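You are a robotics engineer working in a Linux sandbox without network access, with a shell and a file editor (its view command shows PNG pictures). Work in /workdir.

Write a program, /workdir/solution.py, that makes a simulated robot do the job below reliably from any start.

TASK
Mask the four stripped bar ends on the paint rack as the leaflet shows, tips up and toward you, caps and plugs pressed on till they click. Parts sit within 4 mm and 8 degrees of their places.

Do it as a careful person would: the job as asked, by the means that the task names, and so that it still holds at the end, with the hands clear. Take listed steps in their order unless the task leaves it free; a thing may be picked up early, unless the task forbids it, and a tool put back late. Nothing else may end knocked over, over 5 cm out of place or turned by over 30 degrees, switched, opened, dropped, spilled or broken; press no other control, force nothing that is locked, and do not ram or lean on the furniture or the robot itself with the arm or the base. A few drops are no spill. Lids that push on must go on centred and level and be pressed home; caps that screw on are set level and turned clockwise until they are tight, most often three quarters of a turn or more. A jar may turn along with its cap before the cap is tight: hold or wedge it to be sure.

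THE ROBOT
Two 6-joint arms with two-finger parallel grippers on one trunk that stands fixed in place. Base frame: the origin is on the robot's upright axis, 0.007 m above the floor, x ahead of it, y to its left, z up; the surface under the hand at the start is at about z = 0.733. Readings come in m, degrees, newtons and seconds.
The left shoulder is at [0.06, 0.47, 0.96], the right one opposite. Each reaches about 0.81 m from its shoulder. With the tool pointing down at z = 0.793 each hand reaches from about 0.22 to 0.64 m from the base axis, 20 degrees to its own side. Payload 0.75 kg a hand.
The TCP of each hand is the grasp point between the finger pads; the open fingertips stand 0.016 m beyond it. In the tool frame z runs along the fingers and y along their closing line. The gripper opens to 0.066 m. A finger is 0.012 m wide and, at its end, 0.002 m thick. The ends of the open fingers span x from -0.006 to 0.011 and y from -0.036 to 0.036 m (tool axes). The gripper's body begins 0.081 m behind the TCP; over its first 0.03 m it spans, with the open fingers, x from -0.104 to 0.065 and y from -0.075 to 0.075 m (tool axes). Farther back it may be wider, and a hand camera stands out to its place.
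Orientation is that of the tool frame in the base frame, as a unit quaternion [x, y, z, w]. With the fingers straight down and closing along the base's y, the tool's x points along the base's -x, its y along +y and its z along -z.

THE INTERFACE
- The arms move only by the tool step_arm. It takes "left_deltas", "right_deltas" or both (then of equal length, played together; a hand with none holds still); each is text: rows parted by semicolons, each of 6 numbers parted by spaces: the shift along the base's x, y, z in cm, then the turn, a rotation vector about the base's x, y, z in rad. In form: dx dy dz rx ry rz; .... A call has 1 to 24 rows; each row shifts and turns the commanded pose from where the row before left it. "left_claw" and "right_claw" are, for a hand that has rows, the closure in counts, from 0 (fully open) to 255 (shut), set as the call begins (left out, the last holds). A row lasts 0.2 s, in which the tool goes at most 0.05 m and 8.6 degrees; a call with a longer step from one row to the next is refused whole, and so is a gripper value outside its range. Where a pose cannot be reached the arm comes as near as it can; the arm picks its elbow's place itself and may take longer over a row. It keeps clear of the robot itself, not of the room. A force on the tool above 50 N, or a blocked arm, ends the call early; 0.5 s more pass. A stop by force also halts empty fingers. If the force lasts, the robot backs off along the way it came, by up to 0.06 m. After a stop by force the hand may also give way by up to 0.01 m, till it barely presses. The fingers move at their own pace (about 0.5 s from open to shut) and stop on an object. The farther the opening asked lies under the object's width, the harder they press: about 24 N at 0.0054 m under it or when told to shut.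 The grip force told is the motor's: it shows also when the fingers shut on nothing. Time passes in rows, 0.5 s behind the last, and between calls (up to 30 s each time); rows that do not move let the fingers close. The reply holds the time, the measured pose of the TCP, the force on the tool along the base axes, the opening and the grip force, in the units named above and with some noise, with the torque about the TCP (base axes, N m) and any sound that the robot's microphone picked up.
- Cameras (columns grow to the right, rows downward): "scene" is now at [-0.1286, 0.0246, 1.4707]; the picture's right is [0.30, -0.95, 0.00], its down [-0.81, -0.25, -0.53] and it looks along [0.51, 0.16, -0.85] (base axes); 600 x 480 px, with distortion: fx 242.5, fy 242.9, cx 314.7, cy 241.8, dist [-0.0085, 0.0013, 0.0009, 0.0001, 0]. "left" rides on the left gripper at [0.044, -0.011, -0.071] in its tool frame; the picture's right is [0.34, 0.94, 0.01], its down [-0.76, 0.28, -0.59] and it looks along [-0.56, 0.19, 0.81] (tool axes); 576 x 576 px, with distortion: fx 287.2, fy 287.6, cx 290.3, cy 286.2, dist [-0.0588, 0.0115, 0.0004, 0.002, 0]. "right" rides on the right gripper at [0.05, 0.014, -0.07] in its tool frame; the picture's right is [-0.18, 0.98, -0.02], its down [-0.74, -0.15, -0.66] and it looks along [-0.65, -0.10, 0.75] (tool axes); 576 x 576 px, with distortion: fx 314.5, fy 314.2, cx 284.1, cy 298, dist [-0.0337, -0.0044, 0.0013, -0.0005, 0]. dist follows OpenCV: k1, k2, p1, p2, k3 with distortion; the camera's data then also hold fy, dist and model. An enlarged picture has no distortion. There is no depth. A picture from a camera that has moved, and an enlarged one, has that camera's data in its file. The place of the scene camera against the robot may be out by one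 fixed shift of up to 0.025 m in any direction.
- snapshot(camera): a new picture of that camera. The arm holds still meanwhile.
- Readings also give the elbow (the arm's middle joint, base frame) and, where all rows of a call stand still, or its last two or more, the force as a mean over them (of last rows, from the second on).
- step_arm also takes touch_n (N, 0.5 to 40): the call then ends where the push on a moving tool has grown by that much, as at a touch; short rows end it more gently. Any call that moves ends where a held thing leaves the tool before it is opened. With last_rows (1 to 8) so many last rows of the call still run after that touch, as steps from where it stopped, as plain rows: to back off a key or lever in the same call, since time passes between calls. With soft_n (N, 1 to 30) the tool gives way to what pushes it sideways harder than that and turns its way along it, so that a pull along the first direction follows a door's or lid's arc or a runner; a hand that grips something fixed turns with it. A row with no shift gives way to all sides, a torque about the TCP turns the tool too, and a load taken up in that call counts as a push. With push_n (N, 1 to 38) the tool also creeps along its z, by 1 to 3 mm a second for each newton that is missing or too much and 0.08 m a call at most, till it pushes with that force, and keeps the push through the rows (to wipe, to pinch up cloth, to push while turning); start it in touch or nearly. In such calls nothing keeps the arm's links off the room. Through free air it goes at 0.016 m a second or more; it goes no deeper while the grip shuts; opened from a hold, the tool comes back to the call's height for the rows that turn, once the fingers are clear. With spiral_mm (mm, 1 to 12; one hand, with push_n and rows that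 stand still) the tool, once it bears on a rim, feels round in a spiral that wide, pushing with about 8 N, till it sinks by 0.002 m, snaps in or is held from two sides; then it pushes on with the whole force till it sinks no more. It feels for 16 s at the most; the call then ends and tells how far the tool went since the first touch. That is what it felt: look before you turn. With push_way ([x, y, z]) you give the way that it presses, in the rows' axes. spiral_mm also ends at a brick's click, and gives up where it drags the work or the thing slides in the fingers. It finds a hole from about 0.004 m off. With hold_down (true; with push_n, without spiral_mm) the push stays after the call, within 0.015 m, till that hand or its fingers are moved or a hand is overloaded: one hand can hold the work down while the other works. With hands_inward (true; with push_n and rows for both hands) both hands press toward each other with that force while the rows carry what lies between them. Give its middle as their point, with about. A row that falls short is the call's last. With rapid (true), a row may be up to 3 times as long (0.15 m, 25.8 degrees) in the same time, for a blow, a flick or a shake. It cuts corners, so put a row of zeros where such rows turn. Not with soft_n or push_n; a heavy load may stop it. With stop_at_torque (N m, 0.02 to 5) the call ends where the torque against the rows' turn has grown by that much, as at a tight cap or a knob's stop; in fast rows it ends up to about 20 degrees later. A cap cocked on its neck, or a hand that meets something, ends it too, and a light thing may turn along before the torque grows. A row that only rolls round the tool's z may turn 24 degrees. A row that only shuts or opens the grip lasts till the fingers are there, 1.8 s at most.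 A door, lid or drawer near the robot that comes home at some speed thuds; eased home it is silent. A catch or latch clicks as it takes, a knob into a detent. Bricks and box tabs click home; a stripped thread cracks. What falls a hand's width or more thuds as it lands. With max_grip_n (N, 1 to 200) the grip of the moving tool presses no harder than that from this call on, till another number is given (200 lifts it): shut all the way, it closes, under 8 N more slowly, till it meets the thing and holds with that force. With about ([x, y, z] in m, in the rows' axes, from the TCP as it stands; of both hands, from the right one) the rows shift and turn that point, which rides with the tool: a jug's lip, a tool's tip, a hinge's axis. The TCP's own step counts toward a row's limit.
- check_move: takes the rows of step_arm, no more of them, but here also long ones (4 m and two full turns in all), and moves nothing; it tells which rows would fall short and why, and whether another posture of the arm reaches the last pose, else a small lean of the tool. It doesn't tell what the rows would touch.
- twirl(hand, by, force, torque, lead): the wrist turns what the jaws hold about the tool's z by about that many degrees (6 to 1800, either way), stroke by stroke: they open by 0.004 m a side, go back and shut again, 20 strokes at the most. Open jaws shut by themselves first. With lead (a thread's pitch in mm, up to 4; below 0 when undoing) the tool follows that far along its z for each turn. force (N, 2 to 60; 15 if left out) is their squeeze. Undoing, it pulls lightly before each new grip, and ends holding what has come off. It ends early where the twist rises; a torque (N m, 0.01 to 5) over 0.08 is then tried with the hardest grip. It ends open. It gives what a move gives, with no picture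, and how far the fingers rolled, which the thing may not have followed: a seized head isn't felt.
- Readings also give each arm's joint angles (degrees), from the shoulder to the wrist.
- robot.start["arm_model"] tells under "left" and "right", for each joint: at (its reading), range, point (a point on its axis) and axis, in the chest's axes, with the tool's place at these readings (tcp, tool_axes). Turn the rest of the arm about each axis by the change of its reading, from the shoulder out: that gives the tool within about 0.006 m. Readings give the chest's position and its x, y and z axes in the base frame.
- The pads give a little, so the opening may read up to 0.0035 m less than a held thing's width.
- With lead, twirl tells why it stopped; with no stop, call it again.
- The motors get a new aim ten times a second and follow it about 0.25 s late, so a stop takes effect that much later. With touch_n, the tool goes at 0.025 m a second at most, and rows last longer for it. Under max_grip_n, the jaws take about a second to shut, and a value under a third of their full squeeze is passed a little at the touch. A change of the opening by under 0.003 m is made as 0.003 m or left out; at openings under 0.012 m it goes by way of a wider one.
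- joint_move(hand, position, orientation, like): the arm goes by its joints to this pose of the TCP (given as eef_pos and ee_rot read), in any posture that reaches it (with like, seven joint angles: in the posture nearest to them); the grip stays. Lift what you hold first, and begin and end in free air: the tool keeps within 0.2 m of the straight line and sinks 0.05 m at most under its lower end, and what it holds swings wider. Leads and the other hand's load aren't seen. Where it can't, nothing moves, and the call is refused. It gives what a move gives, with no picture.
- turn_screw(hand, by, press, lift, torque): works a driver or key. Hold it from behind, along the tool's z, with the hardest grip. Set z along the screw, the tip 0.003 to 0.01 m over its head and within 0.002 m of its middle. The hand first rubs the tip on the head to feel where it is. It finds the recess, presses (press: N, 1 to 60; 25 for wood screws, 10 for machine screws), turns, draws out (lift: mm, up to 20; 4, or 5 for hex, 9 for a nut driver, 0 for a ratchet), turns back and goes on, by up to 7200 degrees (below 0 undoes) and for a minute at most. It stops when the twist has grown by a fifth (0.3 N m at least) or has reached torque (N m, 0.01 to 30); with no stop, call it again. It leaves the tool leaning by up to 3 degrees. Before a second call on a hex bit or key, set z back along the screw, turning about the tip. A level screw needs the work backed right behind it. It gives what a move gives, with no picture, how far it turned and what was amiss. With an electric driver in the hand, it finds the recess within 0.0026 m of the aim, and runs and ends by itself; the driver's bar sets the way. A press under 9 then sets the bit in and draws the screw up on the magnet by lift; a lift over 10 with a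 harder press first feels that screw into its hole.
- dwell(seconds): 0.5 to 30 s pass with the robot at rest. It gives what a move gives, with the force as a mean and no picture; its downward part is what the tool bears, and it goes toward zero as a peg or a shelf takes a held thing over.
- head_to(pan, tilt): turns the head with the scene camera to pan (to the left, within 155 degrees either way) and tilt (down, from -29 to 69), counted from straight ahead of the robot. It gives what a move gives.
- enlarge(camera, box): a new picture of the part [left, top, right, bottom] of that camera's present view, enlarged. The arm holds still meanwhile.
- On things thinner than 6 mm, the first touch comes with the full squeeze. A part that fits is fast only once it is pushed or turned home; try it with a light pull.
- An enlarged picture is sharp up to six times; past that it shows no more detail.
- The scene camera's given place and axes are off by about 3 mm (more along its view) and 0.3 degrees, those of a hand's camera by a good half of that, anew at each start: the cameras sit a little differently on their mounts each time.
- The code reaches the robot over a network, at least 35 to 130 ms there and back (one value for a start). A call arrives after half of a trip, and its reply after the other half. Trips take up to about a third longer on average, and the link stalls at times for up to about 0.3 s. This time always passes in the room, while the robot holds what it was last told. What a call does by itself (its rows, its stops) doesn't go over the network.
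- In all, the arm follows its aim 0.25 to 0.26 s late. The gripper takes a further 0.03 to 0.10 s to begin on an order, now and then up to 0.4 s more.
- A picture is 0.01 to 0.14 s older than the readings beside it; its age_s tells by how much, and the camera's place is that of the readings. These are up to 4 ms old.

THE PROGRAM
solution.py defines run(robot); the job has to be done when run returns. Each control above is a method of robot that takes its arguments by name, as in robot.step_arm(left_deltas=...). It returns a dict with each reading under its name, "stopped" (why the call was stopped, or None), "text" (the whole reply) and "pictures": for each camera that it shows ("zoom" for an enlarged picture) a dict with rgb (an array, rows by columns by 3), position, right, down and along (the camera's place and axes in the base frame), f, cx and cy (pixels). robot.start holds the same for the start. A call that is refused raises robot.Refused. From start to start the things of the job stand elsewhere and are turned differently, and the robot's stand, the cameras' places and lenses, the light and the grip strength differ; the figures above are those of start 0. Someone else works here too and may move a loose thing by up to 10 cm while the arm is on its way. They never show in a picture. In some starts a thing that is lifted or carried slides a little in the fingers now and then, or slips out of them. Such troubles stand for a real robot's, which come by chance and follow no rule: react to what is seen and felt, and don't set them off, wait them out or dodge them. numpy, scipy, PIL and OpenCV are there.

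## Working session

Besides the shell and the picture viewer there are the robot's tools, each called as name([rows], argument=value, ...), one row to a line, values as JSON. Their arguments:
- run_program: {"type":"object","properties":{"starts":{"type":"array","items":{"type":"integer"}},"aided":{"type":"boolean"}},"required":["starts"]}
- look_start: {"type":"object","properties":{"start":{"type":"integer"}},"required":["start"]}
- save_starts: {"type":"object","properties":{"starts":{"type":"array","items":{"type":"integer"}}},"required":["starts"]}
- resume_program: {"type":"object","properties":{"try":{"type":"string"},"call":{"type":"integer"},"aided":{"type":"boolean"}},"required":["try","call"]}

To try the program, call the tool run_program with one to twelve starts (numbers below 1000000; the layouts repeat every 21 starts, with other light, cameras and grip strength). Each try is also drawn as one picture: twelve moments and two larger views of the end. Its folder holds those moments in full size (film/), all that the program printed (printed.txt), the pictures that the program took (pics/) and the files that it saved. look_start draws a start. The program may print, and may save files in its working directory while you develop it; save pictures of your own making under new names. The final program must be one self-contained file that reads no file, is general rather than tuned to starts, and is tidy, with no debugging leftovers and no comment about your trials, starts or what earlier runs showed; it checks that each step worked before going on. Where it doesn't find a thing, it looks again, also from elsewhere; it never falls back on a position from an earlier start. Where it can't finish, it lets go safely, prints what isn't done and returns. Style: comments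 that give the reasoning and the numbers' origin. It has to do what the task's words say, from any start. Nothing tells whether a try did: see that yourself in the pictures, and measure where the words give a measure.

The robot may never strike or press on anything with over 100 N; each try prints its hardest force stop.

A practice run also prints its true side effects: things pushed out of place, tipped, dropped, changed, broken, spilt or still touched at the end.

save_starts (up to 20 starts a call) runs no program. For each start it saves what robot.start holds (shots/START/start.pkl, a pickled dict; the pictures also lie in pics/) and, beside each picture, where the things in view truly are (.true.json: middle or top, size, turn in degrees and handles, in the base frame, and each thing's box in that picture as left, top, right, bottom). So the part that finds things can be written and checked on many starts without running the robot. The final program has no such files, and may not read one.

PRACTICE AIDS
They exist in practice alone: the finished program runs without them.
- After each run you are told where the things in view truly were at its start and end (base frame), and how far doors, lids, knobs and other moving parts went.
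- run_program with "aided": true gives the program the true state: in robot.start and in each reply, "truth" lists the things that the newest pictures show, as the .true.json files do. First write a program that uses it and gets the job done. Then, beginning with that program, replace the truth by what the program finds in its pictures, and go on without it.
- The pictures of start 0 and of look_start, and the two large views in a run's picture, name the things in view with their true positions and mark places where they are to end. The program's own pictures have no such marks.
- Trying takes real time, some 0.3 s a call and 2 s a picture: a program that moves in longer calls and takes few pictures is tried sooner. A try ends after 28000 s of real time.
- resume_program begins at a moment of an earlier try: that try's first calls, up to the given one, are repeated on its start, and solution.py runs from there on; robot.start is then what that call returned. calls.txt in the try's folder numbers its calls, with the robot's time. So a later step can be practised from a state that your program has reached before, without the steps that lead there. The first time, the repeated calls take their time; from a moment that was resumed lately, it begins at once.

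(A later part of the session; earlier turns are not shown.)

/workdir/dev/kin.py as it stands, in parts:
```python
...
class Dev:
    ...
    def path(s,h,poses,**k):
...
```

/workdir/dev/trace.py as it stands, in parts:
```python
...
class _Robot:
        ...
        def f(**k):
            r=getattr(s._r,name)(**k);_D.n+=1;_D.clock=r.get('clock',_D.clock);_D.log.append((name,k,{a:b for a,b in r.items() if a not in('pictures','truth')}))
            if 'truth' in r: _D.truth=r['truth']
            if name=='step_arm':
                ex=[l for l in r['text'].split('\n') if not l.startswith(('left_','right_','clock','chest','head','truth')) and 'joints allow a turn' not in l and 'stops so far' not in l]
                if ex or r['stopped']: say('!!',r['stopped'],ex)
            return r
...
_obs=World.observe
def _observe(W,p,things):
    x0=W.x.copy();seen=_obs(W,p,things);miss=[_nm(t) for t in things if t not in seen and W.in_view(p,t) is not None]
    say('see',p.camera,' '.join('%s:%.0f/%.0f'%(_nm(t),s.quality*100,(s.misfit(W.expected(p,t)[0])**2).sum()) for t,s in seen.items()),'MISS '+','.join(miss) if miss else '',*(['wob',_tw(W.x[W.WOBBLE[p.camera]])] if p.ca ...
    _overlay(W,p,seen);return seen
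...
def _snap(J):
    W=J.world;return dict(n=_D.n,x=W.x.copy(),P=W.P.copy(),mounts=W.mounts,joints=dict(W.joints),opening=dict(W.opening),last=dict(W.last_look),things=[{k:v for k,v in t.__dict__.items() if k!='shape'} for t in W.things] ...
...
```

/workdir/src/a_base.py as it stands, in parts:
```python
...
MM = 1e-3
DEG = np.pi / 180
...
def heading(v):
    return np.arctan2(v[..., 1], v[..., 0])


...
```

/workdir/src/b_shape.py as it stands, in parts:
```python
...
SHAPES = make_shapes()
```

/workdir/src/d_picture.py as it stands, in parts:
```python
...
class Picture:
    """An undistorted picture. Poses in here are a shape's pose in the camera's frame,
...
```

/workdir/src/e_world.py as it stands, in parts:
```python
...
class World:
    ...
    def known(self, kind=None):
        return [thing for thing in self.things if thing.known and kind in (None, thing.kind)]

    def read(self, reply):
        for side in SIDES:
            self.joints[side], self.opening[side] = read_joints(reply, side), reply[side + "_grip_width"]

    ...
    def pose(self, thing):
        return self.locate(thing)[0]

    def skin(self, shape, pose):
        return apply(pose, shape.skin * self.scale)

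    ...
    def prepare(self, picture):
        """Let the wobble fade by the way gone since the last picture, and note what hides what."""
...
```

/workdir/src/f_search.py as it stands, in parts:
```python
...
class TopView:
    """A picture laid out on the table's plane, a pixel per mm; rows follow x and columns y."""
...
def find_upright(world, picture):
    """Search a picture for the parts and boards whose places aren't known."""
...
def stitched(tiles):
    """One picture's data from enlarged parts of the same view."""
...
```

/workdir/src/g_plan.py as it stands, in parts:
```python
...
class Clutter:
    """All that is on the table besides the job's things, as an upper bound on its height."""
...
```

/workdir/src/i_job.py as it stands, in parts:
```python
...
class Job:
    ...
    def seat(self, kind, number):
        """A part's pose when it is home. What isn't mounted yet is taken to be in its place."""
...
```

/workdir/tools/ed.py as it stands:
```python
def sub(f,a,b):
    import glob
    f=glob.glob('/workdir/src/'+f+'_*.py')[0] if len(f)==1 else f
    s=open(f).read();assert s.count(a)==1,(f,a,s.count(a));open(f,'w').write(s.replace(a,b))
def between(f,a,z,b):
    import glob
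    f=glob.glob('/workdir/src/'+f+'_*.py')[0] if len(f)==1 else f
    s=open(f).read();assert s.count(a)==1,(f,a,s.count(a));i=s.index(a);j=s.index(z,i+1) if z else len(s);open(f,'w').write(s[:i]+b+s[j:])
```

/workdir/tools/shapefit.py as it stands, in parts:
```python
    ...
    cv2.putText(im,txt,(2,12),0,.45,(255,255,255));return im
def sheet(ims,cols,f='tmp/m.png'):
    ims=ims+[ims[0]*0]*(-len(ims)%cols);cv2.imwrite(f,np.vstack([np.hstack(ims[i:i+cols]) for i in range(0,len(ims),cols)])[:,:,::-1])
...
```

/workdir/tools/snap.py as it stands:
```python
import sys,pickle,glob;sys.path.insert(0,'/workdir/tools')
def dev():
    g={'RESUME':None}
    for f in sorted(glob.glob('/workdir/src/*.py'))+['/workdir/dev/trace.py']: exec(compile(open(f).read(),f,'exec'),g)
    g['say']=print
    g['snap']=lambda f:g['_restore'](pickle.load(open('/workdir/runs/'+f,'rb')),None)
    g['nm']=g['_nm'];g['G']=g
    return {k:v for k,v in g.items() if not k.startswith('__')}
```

run_program(starts=[10,11,12,13,14,15,16,17,18,19])

```text
start 10: the program ran to its end; ended at 18 s after 12 calls; force stops 0; side effects: none; picture: runs/018_start10/film.png
truly, at the start (base frame, m): wooden spindle middle [0.412, 0.151, 0.782], turned -177.0 degrees; masking collar middle [0.443, 0.037, 0.751], turned 112.0 degrees; stripped bar end middle [0.532, 0.147, 0.767], turned 9.0 degrees; wooden spindle middle [0.401, 0.249, 0.782], turned 162.0 degrees; masking collar middle [0.529, 0.076, 0.751], turned 114.0 degrees; stripped bar end middle [0.351, -0.048, 0.767], turned 75.0 degrees; wooden spindle middle [0.453, -0.325, 0.782], turned -164.0 degrees; masking collar middle [0.404, -0.042, 0.751], turned 0.0 degrees; stripped bar end middle [0.555, -0.198, 0.767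], turned 178.0 degrees; wooden spindle middle [0.402, -0.183, 0.782], turned -59.0 degrees; masking collar middle [0.565, -0.064, 0.751], turned 80.0 degrees; stripped bar end middle [0.557, -0.291, 0.767], turned 173.0 degrees; masking cap middle [0.487, -0.046, 0.755], turned 33.0 degrees; masking plug middle [0.638, 0.23, 0.765], turned 173.0 degrees; masking cap middle [0.505, 0.266, 0.755], turned 40.0 degrees; masking plug middle [0.594, 0.223, 0.765], turned 77.0 degrees
truly, at the end (base frame, m): wooden spindle middle [0.412, 0.151, 0.782], turned -177.0 degrees; masking collar middle [0.443, 0.037, 0.751], turned 112.0 degrees; stripped bar end middle [0.532, 0.147, 0.767], turned 9.0 degrees; wooden spindle middle [0.401, 0.249, 0.782], turned 162.0 degrees; masking collar middle [0.529, 0.076, 0.751], turned 114.0 degrees; stripped bar end middle [0.351, -0.048, 0.767], turned 75.0 degrees; wooden spindle middle [0.453, -0.325, 0.782], turned -164.0 degrees; masking collar middle [0.404, -0.042, 0.751], turned 0.0 degrees; stripped bar end middle [0.555, -0.198, 0.767], turned 178.0 degrees; wooden spindle middle [0.402, -0.183, 0.782], turned -59.0 degrees; masking collar middle [0.565, -0.064, 0.751], turned 80.0 degrees; stripped bar end middle [0.557, -0.291, 0.767], turned 173.0 degrees; masking cap middle [0.487, -0.046, 0.755], turned 33.0 degrees; masking plug middle [0.638, 0.23, 0.765], turned 173.0 degrees; masking cap middle [0.505, 0.266, 0.755], turned 40.0 degrees; masking plug middle [0.594, 0.223, 0.765], turned 77.0 degrees
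te(arm)
    ~~~~~~~~~~~~~~^^^^^
  File "solution.py", line 1497, in calibrate
    useful += len(world.observe(arm.picture(), world.known(), at_least=3)) >= 3
                  ~~~~~~~~~~~~~^^^^^^^^^^^^^^^^^^^^^^^^^^^^^^^^^^^^^^^^^^
TypeError: _observe() got an unexpected keyword argument 'at_least'

start 11: the program ran to its end; ended at 20 s after 12 calls; force stops 0; side effects: none; picture: runs/018_start11/film.png
truly, at the start (base frame, m): wooden spindle middle [0.385, 0.057, 0.783], turned -126.0 degrees; masking collar middle [0.474, -0.265, 0.753], turned -121.0 degrees; stripped bar end middle [0.366, -0.192, 0.769], turned 105.0 degrees; wooden spindle middle [0.321, 0.078, 0.783], turned -34.0 degrees; masking collar middle [0.443, -0.131, 0.753], turned -145.0 degrees; stripped bar end middle [0.522, 0.092, 0.769], turned -176.0 degrees; wooden spindle middle [0.56, -0.167, 0.783], turned -77.0 degrees; masking collar middle [0.43, -0.008, 0.753], turned 125.0 degrees; stripped bar end middle [0.587, -0.259, 0.769], turned 175.0 degrees; wooden spindle middle [0.515, -0.086, 0.783], turned -155.0 degrees; masking collar middle [0.491, 0.005, 0.753], turned 18.0 degrees; stripped bar end middle [0.601, -0.328, 0.769], turned -178.0 degrees; masking cap middle [0.375, 0.161, 0.756], turned 8.0 degrees; masking plug middle [0.474, 0.146, 0.766], turned -164.0 degrees; masking cap middle [0.303, 0.229, 0.756], turned 167.0 degrees; masking plug middle [0.515, 0.159, 0.766], turned -54.0 degrees
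truly, at the end (base frame, m): wooden spindle middle [0.385, 0.057, 0.783], turned -126.0 degrees; masking collar middle [0.474, -0.265, 0.753], turned -121.0 degrees; stripped bar end middle [0.366, -0.192, 0.769], turned 105.0 degrees; wooden spindle middle [0.321, 0.078, 0.783], turned -34.0 degrees; masking collar middle [0.443, -0.131, 0.753], turned -145.0 degrees; stripped bar end middle [0.522, 0.092, 0.769], turned -176.0 degrees; wooden spindle middle [0.56, -0.167, 0.783], turned -77.0 degrees; masking collar middle [0.43, -0.008, 0.753], turned 125.0 degrees; stripped bar end middle [0.587, -0.259, 0.769], turned 175.0 degrees; wooden spindle middle [0.515, -0.086, 0.783], turned -155.0 degrees; masking collar middle [0.491, 0.005, 0.753], turned 18.0 degrees; stripped bar end middle [0.601, -0.328, 0.769], turned -178.0 degrees; masking cap middle [0.375, 0.161, 0.756], turned 8.0 degrees; masking plug middle [0.474, 0.146, 0.766], turned -164.0 degrees; masking cap middle [0.303, 0.229, 0.756], turned 167.0 degrees; masking plug middle [0.515, 0.159, 0.766], turned -54.0 degrees
te(arm)
    ~~~~~~~~~~~~~~^^^^^
  File "solution.py", line 1497, in calibrate
    useful += len(world.observe(arm.picture(), world.known(), at_least=3)) >= 3
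                  ~~~~~~~~~~~~~^^^^^^^^^^^^^^^^^^^^^^^^^^^^^^^^^^^^^^^^^^
TypeError: _observe() got an unexpected keyword argument 'at_least'

start 12: the program ran to its end; ended at 19 s after 12 calls; force stops 0; side effects: none; picture: runs/018_start12/film.png
truly, at the start (base frame, m): wooden spindle middle [0.378, -0.105, 0.777], turned -45.0 degrees; masking collar middle [0.429, 0.146, 0.744], turned 171.0 degrees; stripped bar end middle [0.56, 0.16, 0.762], turned 168.0 degrees; wooden spindle middle [0.51, -0.133, 0.777], turned 168.0 degrees; masking collar middle [0.442, -0.014, 0.744], turned 80.0 degrees; stripped bar end middle [0.558, 0.084, 0.762], turned -179.0 degrees; wooden spindle middle [0.465, -0.159, 0.777], turned -57.0 degrees; masking collar middle [0.362, 0.094, 0.744], turned 122.0 degrees; stripped bar end middle [0.523, -0.262, 0.762], turned 163.0 degrees; wooden spindle middle [0.325, -0.327, 0.777], turned 155.0 degrees; masking collar middle [0.414, 0.052, 0.744], turned -25.0 degrees; stripped bar end middle [0.306, -0.033, 0.762], turned -102.0 degrees; masking cap middle [0.445, 0.198, 0.748], turned -111.0 degrees; masking plug middle [0.546, -0.368, 0.759], turned 28.0 degrees; masking cap middle [0.534, -0.011, 0.748], turned 138.0 degrees; masking plug middle [0.501, -0.349, 0.759], turned 148.0 degrees
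truly, at the end (base frame, m): wooden spindle middle [0.378, -0.105, 0.777], turned -45.0 degrees; masking collar middle [0.429, 0.146, 0.744], turned 171.0 degrees; stripped bar end middle [0.56, 0.16, 0.762], turned 168.0 degrees; wooden spindle middle [0.51, -0.133, 0.777], turned 168.0 degrees; masking collar middle [0.442, -0.014, 0.744], turned 80.0 degrees; stripped bar end middle [0.558, 0.084, 0.762], turned -179.0 degrees; wooden spindle middle [0.465, -0.159, 0.777], turned -57.0 degrees; masking collar middle [0.362, 0.094, 0.744], turned 122.0 degrees; stripped bar end middle [0.523, -0.262, 0.762], turned 163.0 degrees; wooden spindle middle [0.325, -0.327, 0.777], turned 155.0 degrees; masking collar middle [0.414, 0.052, 0.744], turned -25.0 degrees; stripped bar end middle [0.306, -0.033, 0.762], turned -102.0 degrees; masking cap middle [0.445, 0.198, 0.748], turned -111.0 degrees; masking plug middle [0.546, -0.368, 0.759], turned 28.0 degrees; masking cap middle [0.534, -0.011, 0.748], turned 138.0 degrees; masking plug middle [0.501, -0.349, 0.759], turned 148.0 degrees
te(arm)
    ~~~~~~~~~~~~~~^^^^^
  File "solution.py", line 1497, in calibrate
    useful += len(world.observe(arm.picture(), world.known(), at_least=3)) >= 3
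                  ~~~~~~~~~~~~~^^^^^^^^^^^^^^^^^^^^^^^^^^^^^^^^^^^^^^^^^^
TypeError: _observe() got an unexpected keyword argument 'at_least'

start 13: the program ran to its end; ended at 19 s after 12 calls; force stops 0; side effects: none; picture: runs/018_start13/film.png
truly, at the start (base frame, m): wooden spindle middle [0.46, 0.052, 0.777], turned 9.0 degrees; masking collar middle [0.521, -0.183, 0.745], turned 163.0 degrees; stripped bar end middle [0.551, 0.182, 0.762], turned -166.0 degrees; wooden spindle middle [0.585, 0.262, 0.777], turned -110.0 degrees; masking collar middle [0.482, -0.063, 0.745], turned 8.0 degrees; stripped bar end middle [0.562, 0.099, 0.762], turned 175.0 degrees; wooden spindle middle [0.412, -0.261, 0.777], turned -128.0 degrees; masking collar middle [0.425, -0.36, 0.745], turned -158.0 degrees; stripped bar end middle [0.58, -0.226, 0.762], turned -177.0 degrees; wooden spindle middle [0.358, -0.308, 0.777], turned -143.0 degrees; masking collar middle [0.531, -0.025, 0.745], turned 149.0 degrees; stripped bar end middle [0.326, -0.126, 0.762], turned -95.0 degrees; masking cap middle [0.444, 0.243, 0.749], turned 56.0 degrees; masking plug middle [0.654, -0.287, 0.759], turned 109.0 degrees; masking cap middle [0.355, 0.086, 0.749], turned -125.0 degrees; masking plug middle [0.608, -0.292, 0.759], turned -98.0 degrees
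truly, at the end (base frame, m): wooden spindle middle [0.46, 0.052, 0.777], turned 9.0 degrees; masking collar middle [0.521, -0.183, 0.745], turned 163.0 degrees; stripped bar end middle [0.551, 0.182, 0.762], turned -166.0 degrees; wooden spindle middle [0.585, 0.262, 0.777], turned -110.0 degrees; masking collar middle [0.482, -0.063, 0.745], turned 8.0 degrees; stripped bar end middle [0.562, 0.099, 0.762], turned 175.0 degrees; wooden spindle middle [0.412, -0.261, 0.777], turned -128.0 degrees; masking collar middle [0.425, -0.36, 0.745], turned -158.0 degrees; stripped bar end middle [0.58, -0.226, 0.762], turned -177.0 degrees; wooden spindle middle [0.358, -0.308, 0.777], turned -143.0 degrees; masking collar middle [0.531, -0.025, 0.745], turned 149.0 degrees; stripped bar end middle [0.326, -0.126, 0.762], turned -95.0 degrees; masking cap middle [0.444, 0.243, 0.749], turned 56.0 degrees; masking plug middle [0.654, -0.287, 0.759], turned 109.0 degrees; masking cap middle [0.355, 0.086, 0.749], turned -125.0 degrees; masking plug middle [0.608, -0.292, 0.759], turned -98.0 degrees
te(arm)
    ~~~~~~~~~~~~~~^^^^^
  File "solution.py", line 1497, in calibrate
    useful += len(world.observe(arm.picture(), world.known(), at_least=3)) >= 3
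                  ~~~~~~~~~~~~~^^^^^^^^^^^^^^^^^^^^^^^^^^^^^^^^^^^^^^^^^^
TypeError: _observe() got an unexpected keyword argument 'at_least'

start 14: the program ran to its end; ended at 18 s after 12 calls; force stops 0; side effects: none; picture: runs/018_start14/film.png
truly, at the start (base frame, m): wooden spindle middle [0.289, 0.323, 0.772], turned -142.0 degrees; masking collar middle [0.417, -0.128, 0.741], turned 62.0 degrees; stripped bar end middle [0.506, 0.365, 0.757], turned -169.0 degrees; wooden spindle middle [0.376, 0.201, 0.772], turned -48.0 degrees; masking collar middle [0.479, 0.113, 0.741], turned -99.0 degrees; stripped bar end middle [0.528, 0.288, 0.757], turned 175.0 degrees; wooden spindle middle [0.376, 0.323, 0.772], turned -159.0 degrees; masking collar middle [0.433, 0.192, 0.741], turned -146.0 degrees; stripped bar end middle [0.334, 0.05, 0.757], turned -81.0 degrees; wooden spindle middle [0.42, -0.243, 0.772], turned -25.0 degrees; masking collar middle [0.534, -0.017, 0.741], turned -25.0 degrees; stripped bar end middle [0.623, -0.146, 0.757], turned -176.0 degrees; masking cap middle [0.476, 0.216, 0.745], turned -153.0 degrees; masking plug middle [0.66, -0.083, 0.755], turned 31.0 degrees; masking cap middle [0.474, 0.066, 0.745], turned -101.0 degrees; masking plug middle [0.615, -0.088, 0.755], turned -104.0 degrees
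truly, at the end (base frame, m): wooden spindle middle [0.289, 0.323, 0.772], turned -142.0 degrees; masking collar middle [0.417, -0.128, 0.741], turned 62.0 degrees; stripped bar end middle [0.506, 0.365, 0.757], turned -169.0 degrees; wooden spindle middle [0.376, 0.201, 0.772], turned -48.0 degrees; masking collar middle [0.479, 0.113, 0.741], turned -99.0 degrees; stripped bar end middle [0.528, 0.288, 0.757], turned 175.0 degrees; wooden spindle middle [0.376, 0.323, 0.772], turned -159.0 degrees; masking collar middle [0.433, 0.192, 0.741], turned -146.0 degrees; stripped bar end middle [0.334, 0.05, 0.757], turned -81.0 degrees; wooden spindle middle [0.42, -0.243, 0.772], turned -25.0 degrees; masking collar middle [0.534, -0.017, 0.741], turned -25.0 degrees; stripped bar end middle [0.623, -0.146, 0.757], turned -176.0 degrees; masking cap middle [0.476, 0.216, 0.745], turned -153.0 degrees; masking plug middle [0.66, -0.083, 0.755], turned 31.0 degrees; masking cap middle [0.474, 0.066, 0.745], turned -101.0 degrees; masking plug middle [0.615, -0.088, 0.755], turned -104.0 degrees
te(arm)
    ~~~~~~~~~~~~~~^^^^^
  File "solution.py", line 1497, in calibrate
    useful += len(world.observe(arm.picture(), world.known(), at_least=3)) >= 3
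                  ~~~~~~~~~~~~~^^^^^^^^^^^^^^^^^^^^^^^^^^^^^^^^^^^^^^^^^^
TypeError: _observe() got an unexpected keyword argument 'at_least'

start 15: the program ran to its end; ended at 18 s after 12 calls; force stops 0; side effects: none; picture: runs/018_start15/film.png
truly, at the start (base frame, m): wooden spindle middle [0.342, 0.248, 0.773], turned 53.0 degrees; masking collar middle [0.408, 0.066, 0.743], turned -173.0 degrees; stripped bar end middle [0.489, 0.233, 0.759], turned 171.0 degrees; wooden spindle middle [0.389, 0.159, 0.773], turned -169.0 degrees; masking collar middle [0.274, 0.294, 0.743], turned -83.0 degrees; stripped bar end middle [0.492, 0.16, 0.759], turned -155.0 degrees; wooden spindle middle [0.467, -0.011, 0.773], turned 79.0 degrees; masking collar middle [0.303, -0.283, 0.743], turned -169.0 degrees; stripped bar end middle [0.557, -0.184, 0.759], turned -168.0 degrees; wooden spindle middle [0.627, -0.328, 0.773], turned 18.0 degrees; masking collar middle [0.459, -0.082, 0.743], turned 68.0 degrees; stripped bar end middle [0.567, -0.242, 0.759], turned -168.0 degrees; masking cap middle [0.371, 0.117, 0.747], turned 30.0 degrees; masking plug middle [0.325, -0.047, 0.757], turned 166.0 degrees; masking cap middle [0.309, 0.12, 0.747], turned 69.0 degrees; masking plug middle [0.335, -0.088, 0.757], turned 110.0 degrees
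truly, at the end (base frame, m): wooden spindle middle [0.342, 0.248, 0.773], turned 53.0 degrees; masking collar middle [0.408, 0.066, 0.743], turned -173.0 degrees; stripped bar end middle [0.489, 0.233, 0.759], turned 171.0 degrees; wooden spindle middle [0.389, 0.159, 0.773], turned -169.0 degrees; masking collar middle [0.274, 0.294, 0.743], turned -83.0 degrees; stripped bar end middle [0.492, 0.16, 0.759], turned -155.0 degrees; wooden spindle middle [0.467, -0.011, 0.773], turned 79.0 degrees; masking collar middle [0.303, -0.283, 0.743], turned -169.0 degrees; stripped bar end middle [0.557, -0.184, 0.759], turned -168.0 degrees; wooden spindle middle [0.627, -0.328, 0.773], turned 18.0 degrees; masking collar middle [0.459, -0.082, 0.743], turned 68.0 degrees; stripped bar end middle [0.567, -0.242, 0.759], turned -168.0 degrees; masking cap middle [0.371, 0.117, 0.747], turned 30.0 degrees; masking plug middle [0.325, -0.047, 0.757], turned 166.0 degrees; masking cap middle [0.309, 0.12, 0.747], turned 69.0 degrees; masking plug middle [0.335, -0.088, 0.757], turned 110.0 degrees
te(arm)
    ~~~~~~~~~~~~~~^^^^^
  File "solution.py", line 1497, in calibrate
    useful += len(world.observe(arm.picture(), world.known(), at_least=3)) >= 3
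                  ~~~~~~~~~~~~~^^^^^^^^^^^^^^^^^^^^^^^^^^^^^^^^^^^^^^^^^^
TypeError: _observe() got an unexpected keyword argument 'at_least'

start 16: the program ran to its end; ended at 20 s after 12 calls; force stops 0; side effects: none; picture: runs/018_start16/film.png
truly, at the start (base frame, m): wooden spindle middle [0.399, 0.188, 0.78], turned -155.0 degrees; masking collar middle [0.334, 0.406, 0.75], turned -172.0 degrees; stripped bar end middle [0.469, 0.35, 0.766], turned -171.0 degrees; wooden spindle middle [0.463, 0.13, 0.78], turned -29.0 degrees; masking collar middle [0.369, 0.311, 0.75], turned 154.0 degrees; stripped bar end middle [0.508, 0.289, 0.766], turned -168.0 degrees; wooden spindle middle [0.386, -0.215, 0.78], turned -112.0 degrees; masking collar middle [0.378, 0.104, 0.75], turned 57.0 degrees; stripped bar end middle [0.3, 0.033, 0.766], turned -85.0 degrees; wooden spindle middle [0.593, -0.197, 0.78], turned 131.0 degrees; masking collar middle [0.415, -0.128, 0.75], turned -14.0 degrees; stripped bar end middle [0.557, -0.144, 0.766], turned 169.0 degrees; masking cap middle [0.264, 0.303, 0.753], turned 144.0 degrees; masking plug middle [0.586, -0.047, 0.763], turned -178.0 degrees; masking cap middle [0.242, 0.352, 0.753], turned 141.0 degrees; masking plug middle [0.542, -0.044, 0.763], turned -154.0 degrees
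truly, at the end (base frame, m): wooden spindle middle [0.399, 0.188, 0.78], turned -155.0 degrees; masking collar middle [0.334, 0.406, 0.75], turned -172.0 degrees; stripped bar end middle [0.469, 0.35, 0.766], turned -171.0 degrees; wooden spindle middle [0.463, 0.13, 0.78], turned -29.0 degrees; masking collar middle [0.369, 0.311, 0.75], turned 154.0 degrees; stripped bar end middle [0.508, 0.289, 0.766], turned -168.0 degrees; wooden spindle middle [0.386, -0.215, 0.78], turned -112.0 degrees; masking collar middle [0.378, 0.104, 0.75], turned 57.0 degrees; stripped bar end middle [0.3, 0.033, 0.766], turned -85.0 degrees; wooden spindle middle [0.593, -0.197, 0.78], turned 131.0 degrees; masking collar middle [0.415, -0.128, 0.75], turned -14.0 degrees; stripped bar end middle [0.557, -0.144, 0.766], turned 169.0 degrees; masking cap middle [0.264, 0.303, 0.753], turned 144.0 degrees; masking plug middle [0.586, -0.047, 0.763], turned -178.0 degrees; masking cap middle [0.242, 0.352, 0.753], turned 141.0 degrees; masking plug middle [0.542, -0.044, 0.763], turned -154.0 degrees
te(arm)
    ~~~~~~~~~~~~~~^^^^^
  File "solution.py", line 1497, in calibrate
    useful += len(world.observe(arm.picture(), world.known(), at_least=3)) >= 3
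                  ~~~~~~~~~~~~~^^^^^^^^^^^^^^^^^^^^^^^^^^^^^^^^^^^^^^^^^^
TypeError: _observe() got an unexpected keyword argument 'at_least'

start 17: the program ran to its end; ended at 19 s after 12 calls; force stops 0; side effects: none; picture: runs/018_start17/film.png
truly, at the start (base frame, m): wooden spindle middle [0.275, 0.259, 0.778], turned 8.0 degrees; masking collar middle [0.388, 0.069, 0.748], turned 15.0 degrees; stripped bar end middle [0.357, -0.008, 0.764], turned 105.0 degrees; wooden spindle middle [0.44, 0.034, 0.778], turned 178.0 degrees; masking collar middle [0.425, 0.173, 0.748], turned -114.0 degrees; stripped bar end middle [0.465, 0.313, 0.764], turned 18.0 degrees; wooden spindle middle [0.436, -0.124, 0.778], turned -108.0 degrees; masking collar middle [0.478, -0.178, 0.748], turned -95.0 degrees; stripped bar end middle [0.606, -0.087, 0.764], turned -152.0 degrees; wooden spindle middle [0.555, -0.224, 0.778], turned 71.0 degrees; masking collar middle [0.554, -0.054, 0.748], turned -166.0 degrees; stripped bar end middle [0.587, -0.145, 0.764], turned -160.0 degrees; masking cap middle [0.252, 0.355, 0.751], turned 137.0 degrees; masking plug middle [0.567, 0.294, 0.761], turned -165.0 degrees; masking cap middle [0.347, 0.266, 0.751], turned -41.0 degrees; masking plug middle [0.528, 0.273, 0.761], turned -175.0 degrees
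truly, at the end (base frame, m): wooden spindle middle [0.275, 0.259, 0.778], turned 8.0 degrees; masking collar middle [0.388, 0.069, 0.748], turned 15.0 degrees; stripped bar end middle [0.357, -0.008, 0.764], turned 105.0 degrees; wooden spindle middle [0.44, 0.034, 0.778], turned 178.0 degrees; masking collar middle [0.425, 0.173, 0.748], turned -114.0 degrees; stripped bar end middle [0.465, 0.313, 0.764], turned 18.0 degrees; wooden spindle middle [0.436, -0.124, 0.778], turned -108.0 degrees; masking collar middle [0.478, -0.178, 0.748], turned -95.0 degrees; stripped bar end middle [0.606, -0.087, 0.764], turned -152.0 degrees; wooden spindle middle [0.555, -0.224, 0.778], turned 71.0 degrees; masking collar middle [0.554, -0.054, 0.748], turned -166.0 degrees; stripped bar end middle [0.587, -0.145, 0.764], turned -160.0 degrees; masking cap middle [0.252, 0.355, 0.751], turned 137.0 degrees; masking plug middle [0.567, 0.294, 0.761], turned -165.0 degrees; masking cap middle [0.347, 0.266, 0.751], turned -41.0 degrees; masking plug middle [0.528, 0.273, 0.761], turned -175.0 degrees
te(arm)
    ~~~~~~~~~~~~~~^^^^^
  File "solution.py", line 1497, in calibrate
    useful += len(world.observe(arm.picture(), world.known(), at_least=3)) >= 3
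                  ~~~~~~~~~~~~~^^^^^^^^^^^^^^^^^^^^^^^^^^^^^^^^^^^^^^^^^^
TypeError: _observe() got an unexpected keyword argument 'at_least'

start 18: the program ran to its end; ended at 20 s after 12 calls; force stops 0; side effects: none; picture: runs/018_start18/film.png
truly, at the start (base frame, m): wooden spindle middle [0.381, 0.113, 0.786], turned 167.0 degrees; masking collar middle [0.515, 0.112, 0.753], turned 177.0 degrees; stripped bar end middle [0.495, 0.318, 0.77], turned -154.0 degrees; wooden spindle middle [0.389, 0.171, 0.786], turned -164.0 degrees; masking collar middle [0.397, -0.029, 0.753], turned -156.0 degrees; stripped bar end middle [0.519, 0.21, 0.77], turned 174.0 degrees; wooden spindle middle [0.417, 0.064, 0.786], turned -96.0 degrees; masking collar middle [0.475, 0.16, 0.753], turned 19.0 degrees; stripped bar end middle [0.528, -0.129, 0.77], turned -177.0 degrees; wooden spindle middle [0.534, -0.078, 0.786], turned -82.0 degrees; masking collar middle [0.685, -0.25, 0.753], turned -71.0 degrees; stripped bar end middle [0.537, -0.205, 0.77], turned 177.0 degrees; masking cap middle [0.322, 0.26, 0.757], turned 142.0 degrees; masking plug middle [0.309, 0.152, 0.768], turned -148.0 degrees; masking cap middle [0.503, -0.006, 0.757], turned -102.0 degrees; masking plug middle [0.311, 0.104, 0.768], turned 130.0 degrees
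truly, at the end (base frame, m): wooden spindle middle [0.381, 0.113, 0.786], turned 167.0 degrees; masking collar middle [0.515, 0.112, 0.753], turned 177.0 degrees; stripped bar end middle [0.495, 0.318, 0.77], turned -154.0 degrees; wooden spindle middle [0.389, 0.171, 0.786], turned -164.0 degrees; masking collar middle [0.397, -0.029, 0.753], turned -156.0 degrees; stripped bar end middle [0.519, 0.21, 0.77], turned 174.0 degrees; wooden spindle middle [0.417, 0.064, 0.786], turned -96.0 degrees; masking collar middle [0.475, 0.16, 0.753], turned 19.0 degrees; stripped bar end middle [0.528, -0.129, 0.77], turned -177.0 degrees; wooden spindle middle [0.534, -0.078, 0.786], turned -82.0 degrees; masking collar middle [0.685, -0.25, 0.753], turned -71.0 degrees; stripped bar end middle [0.537, -0.205, 0.77], turned 177.0 degrees; masking cap middle [0.322, 0.26, 0.757], turned 142.0 degrees; masking plug middle [0.309, 0.152, 0.768], turned -148.0 degrees; masking cap middle [0.503, -0.006, 0.757], turned -102.0 degrees; masking plug middle [0.311, 0.104, 0.768], turned 130.0 degrees
te(arm)
    ~~~~~~~~~~~~~~^^^^^
  File "solution.py", line 1497, in calibrate
    useful += len(world.observe(arm.picture(), world.known(), at_least=3)) >= 3
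                  ~~~~~~~~~~~~~^^^^^^^^^^^^^^^^^^^^^^^^^^^^^^^^^^^^^^^^^^
TypeError: _observe() got an unexpected keyword argument 'at_least'

start 19: the program ran to its end; ended at 17 s after 12 calls; force stops 0; side effects: none; picture: runs/018_start19/film.png
truly, at the start (base frame, m): wooden spindle middle [0.269, 0.189, 0.774], turned 2.0 degrees; masking collar middle [0.298, 0.3, 0.743], turned -157.0 degrees; stripped bar end middle [0.471, 0.369, 0.759], turned -167.0 degrees; wooden spindle middle [0.348, 0.31, 0.774], turned -75.0 degrees; masking collar middle [0.251, 0.371, 0.743], turned 81.0 degrees; stripped bar end middle [0.477, 0.28, 0.759], turned 172.0 degrees; wooden spindle middle [0.379, -0.167, 0.774], turned -180.0 degrees; masking collar middle [0.465, 0.142, 0.743], turned -47.0 degrees; stripped bar end middle [0.546, -0.038, 0.759], turned -165.0 degrees; wooden spindle middle [0.478, 0.07, 0.774], turned 83.0 degrees; masking collar middle [0.448, 0.222, 0.743], turned -27.0 degrees; stripped bar end middle [0.546, -0.125, 0.759], turned -166.0 degrees; masking cap middle [0.315, 0.233, 0.746], turned 130.0 degrees; masking plug middle [0.286, 0.112, 0.757], turned 84.0 degrees; masking cap middle [0.411, 0.147, 0.746], turned 55.0 degrees; masking plug middle [0.286, 0.066, 0.757], turned 71.0 degrees
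truly, at the end (base frame, m): wooden spindle middle [0.269, 0.189, 0.774], turned 2.0 degrees; masking collar middle [0.298, 0.3, 0.743], turned -157.0 degrees; stripped bar end middle [0.471, 0.369, 0.759], turned -167.0 degrees; wooden spindle middle [0.348, 0.31, 0.774], turned -75.0 degrees; masking collar middle [0.251, 0.371, 0.743], turned 81.0 degrees; stripped bar end middle [0.477, 0.28, 0.759], turned 172.0 degrees; wooden spindle middle [0.379, -0.167, 0.774], turned -180.0 degrees; masking collar middle [0.465, 0.142, 0.743], turned -47.0 degrees; stripped bar end middle [0.546, -0.038, 0.759], turned -165.0 degrees; wooden spindle middle [0.478, 0.07, 0.774], turned 83.0 degrees; masking collar middle [0.448, 0.222, 0.743], turned -27.0 degrees; stripped bar end middle [0.546, -0.125, 0.759], turned -166.0 degrees; masking cap middle [0.315, 0.233, 0.746], turned 130.0 degrees; masking plug middle [0.286, 0.112, 0.757], turned 84.0 degrees; masking cap middle [0.411, 0.147, 0.746], turned 55.0 degrees; masking plug middle [0.286, 0.066, 0.757], turned 71.0 degrees
te(arm)
    ~~~~~~~~~~~~~~^^^^^
  File "solution.py", line 1497, in calibrate
    useful += len(world.observe(arm.picture(), world.known(), at_least=3)) >= 3
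                  ~~~~~~~~~~~~~^^^^^^^^^^^^^^^^^^^^^^^^^^^^^^^^^^^^^^^^^^
TypeError: _observe() got an unexpected keyword argument 'at_least'
```

```bash
cd /workdir && python - <<'E'
exec(open('tools/ed.py').read())
sub('dev/trace.py',"def _observe(W,p,things):\n    x0=W.x.copy();seen=_obs(W,p,things)","def _observe(W,p,things,*a,**k):\n    x0=W.x.copy();seen=_obs(W,p,things,*a,**k)")
E
ls runs/018_start10/pics | tr '\n' ' '; cat runs/018_start10/pics/005_zoom.json; 
cat > tools/worlds.py <<'E'
# builds data/wNN.pkl: offline Job snapshots from the overview tiles of each layout
import sys,time,json,glob,pickle;sys.path.insert(0,'tools')
from snap import *;globals().update(dev())
def load(f):
    d=json.load(open(f[:-4]+'.json'));d['rgb']=cv2.imread(f)[:,:,::-1];return d
for s in range(20):
    D='data/survey%d'%s if s<10 else 'runs/018_start%d/pics'%s
    class R: start=pickle.load(open('shots/%d/start.pkl'%s,'rb'))
    J=Job(R);W=J.world;J.wide=Picture('scene',load(sorted(glob.glob(D+'/*_scene.png'))[-1]))
    p=Picture('scene',stitched([load(f) for f in sorted(glob.glob(D+'/*_zoom.png'))[:6]]));W.prepare(p);t=time.time();find_upright(W,p);J.clutter=Clutter(W,p)
    T=json.load(open('shots/%d/pics/000_scene.true.json'%s))['things']
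    print(s,len(W.known()),[nm(t) for t in W.things if not t.known],'z %.3f/%.3f k %.3f/%.3f'%(W.table,T[0]['foot_top_z'][0],W.scale,T[0]['size'][2]/.0703),W.pose(W.rack)[:2,3].round(3),'%.0f'%(heading(W.pose(W.rack)[:3,0])/DEG),'%.1fs'%(time.time()-t))
    pickle.dump(_snap(J),open('data/w%d.pkl'%s,'wb'));cv2.imwrite('data/top%d.jpg'%s,TopView(W,p).rgb[::-1,::-1,::-1])
E
export OMP_NUM_THREADS=1; python tools/worlds.py
```

```text
000_left.json 000_left.png 000_right.json 000_right.png 000_scene.json 000_scene.png 005_scene.json 005_scene.png 006_zoom.json 006_zoom.png 007_zoom.json 007_zoom.png 008_zoom.json 008_zoom.png 009_zoom.json 009_zoom.png 010_zoom.json 010_zoom.png 011_zoom.json 011_zoom.png 014_zoom.json 014_zoom.png 0 22 [] z 0.741/0.733 k 1.052/1.053 [0.553 0.199] 8 3.5s
1 22 [] z 0.738/0.741 k 0.979/0.967 [0.586 0.104] 5 3.5s
2 22 [] z 0.738/0.736 k 0.963/0.953 [0.649 0.044] 4 3.9s
3 22 [] z 0.739/0.750 k 0.984/0.953 [ 0.6   -0.114] -8 4.0s
4 22 [] z 0.740/0.741 k 1.013/0.996 [ 0.614 -0.136] -11 4.0s
5 22 [] z 0.738/0.743 k 0.980/0.967 [0.624 0.115] 4 4.3s
6 21 ['holder3'] z 0.743/0.743 k 1.078/1.067 [ 0.599 -0.096] -4 4.5s
7 22 [] z 0.740/0.734 k 1.018/1.024 [ 0.614 -0.013] -2 3.9s
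8 22 [] z 0.741/0.736 k 1.039/1.053 [ 0.568 -0.032] 1 4.2s
9 22 [] z 0.739/0.740 k 1.018/1.010 [0.58  0.007] -10 3.2s
10 22 [] z 0.740/0.747 k 1.009/0.982 [ 0.64  -0.011] 1 3.7s
11 22 [] z 0.739/0.749 k 0.983/0.953 [ 0.623 -0.08 ] 10 4.9s
12 22 [] z 0.743/0.739 k 1.078/1.081 [ 0.589 -0.124] -10 5.4s
13 22 [] z 0.742/0.741 k 1.035/1.038 [ 0.611 -0.054] 1 3.7s
14 22 [] z 0.740/0.737 k 1.010/1.010 [0.629 0.109] 12 3.7s
15 22 [] z 0.738/0.739 k 0.977/0.953 [ 0.579 -0.012] 7 5.3s
16 22 [] z 0.739/0.745 k 1.002/0.982 [0.573 0.11 ] 6 4.4s
17 22 [] z 0.741/0.743 k 1.016/0.996 [0.599 0.095] 12 3.5s
18 22 [] z 0.742/0.749 k 1.071/1.053 [0.591 0.036] 6 4.6s
19 22 [] z 0.740/0.738 k 1.034/1.024 [0.571 0.142] 10 4.2scat: runs/018_start10/pics/005_zoom.json: No such file or directory
```

```bash
cd /workdir && cat > tmp/t1.py <<'E'
import sys,time;sys.path.insert(0,'tools')
from snap import *;globals().update(dev())
ims=[]
for s in range(20):
    J=snap('../data/w%d.pkl'%s);W=J.world;c=J.clutter
    im=cv2.resize(np.uint8(255-200*np.sqrt(c.height/.3))*1,None,fx=4,fy=4,interpolation=0);im=np.dstack([im]*3);im[cv2.resize(c.bare,None,fx=4,fy=4,interpolation=0)==0,0]//=2
    def draw(sh,T,col):
        for p in (W.skin(sh,T)[::2,:2]-TopView.CORNER)/MM: cv2.circle(im,(int(p[1]),int(p[0])),2,col,-1)
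    for n in range(4):
        for k in('bar','plug'): draw(SHAPES[k],J.seat(k,n),(255,210,255))
    for t in W.known(): draw(t.shape,W.pose(t),dict(rack=(90,160,90),holder=(150,200,200),spindle=(30,70,130),collar=(200,160,0),bar=(60,60,60),cap=(0,90,255),plug=(0,210,240))[t.kind])
    im=cv2.resize(im[::-1,::-1][30:650,60:-100],None,fx=.34,fy=.34,interpolation=cv2.INTER_AREA);cv2.putText(im,str(s),(3,205),0,.6,(0,0,255),2);ims.append(np.pad(im,((1,1),(1,1),(0,0))))
cv2.imwrite('tmp/m.png',np.vstack([np.hstack(ims[i:i+4]) for i in range(0,20,4)]))
E
export OMP_NUM_THREADS=1; python tmp/t1.py
```

```text
(no output)
```

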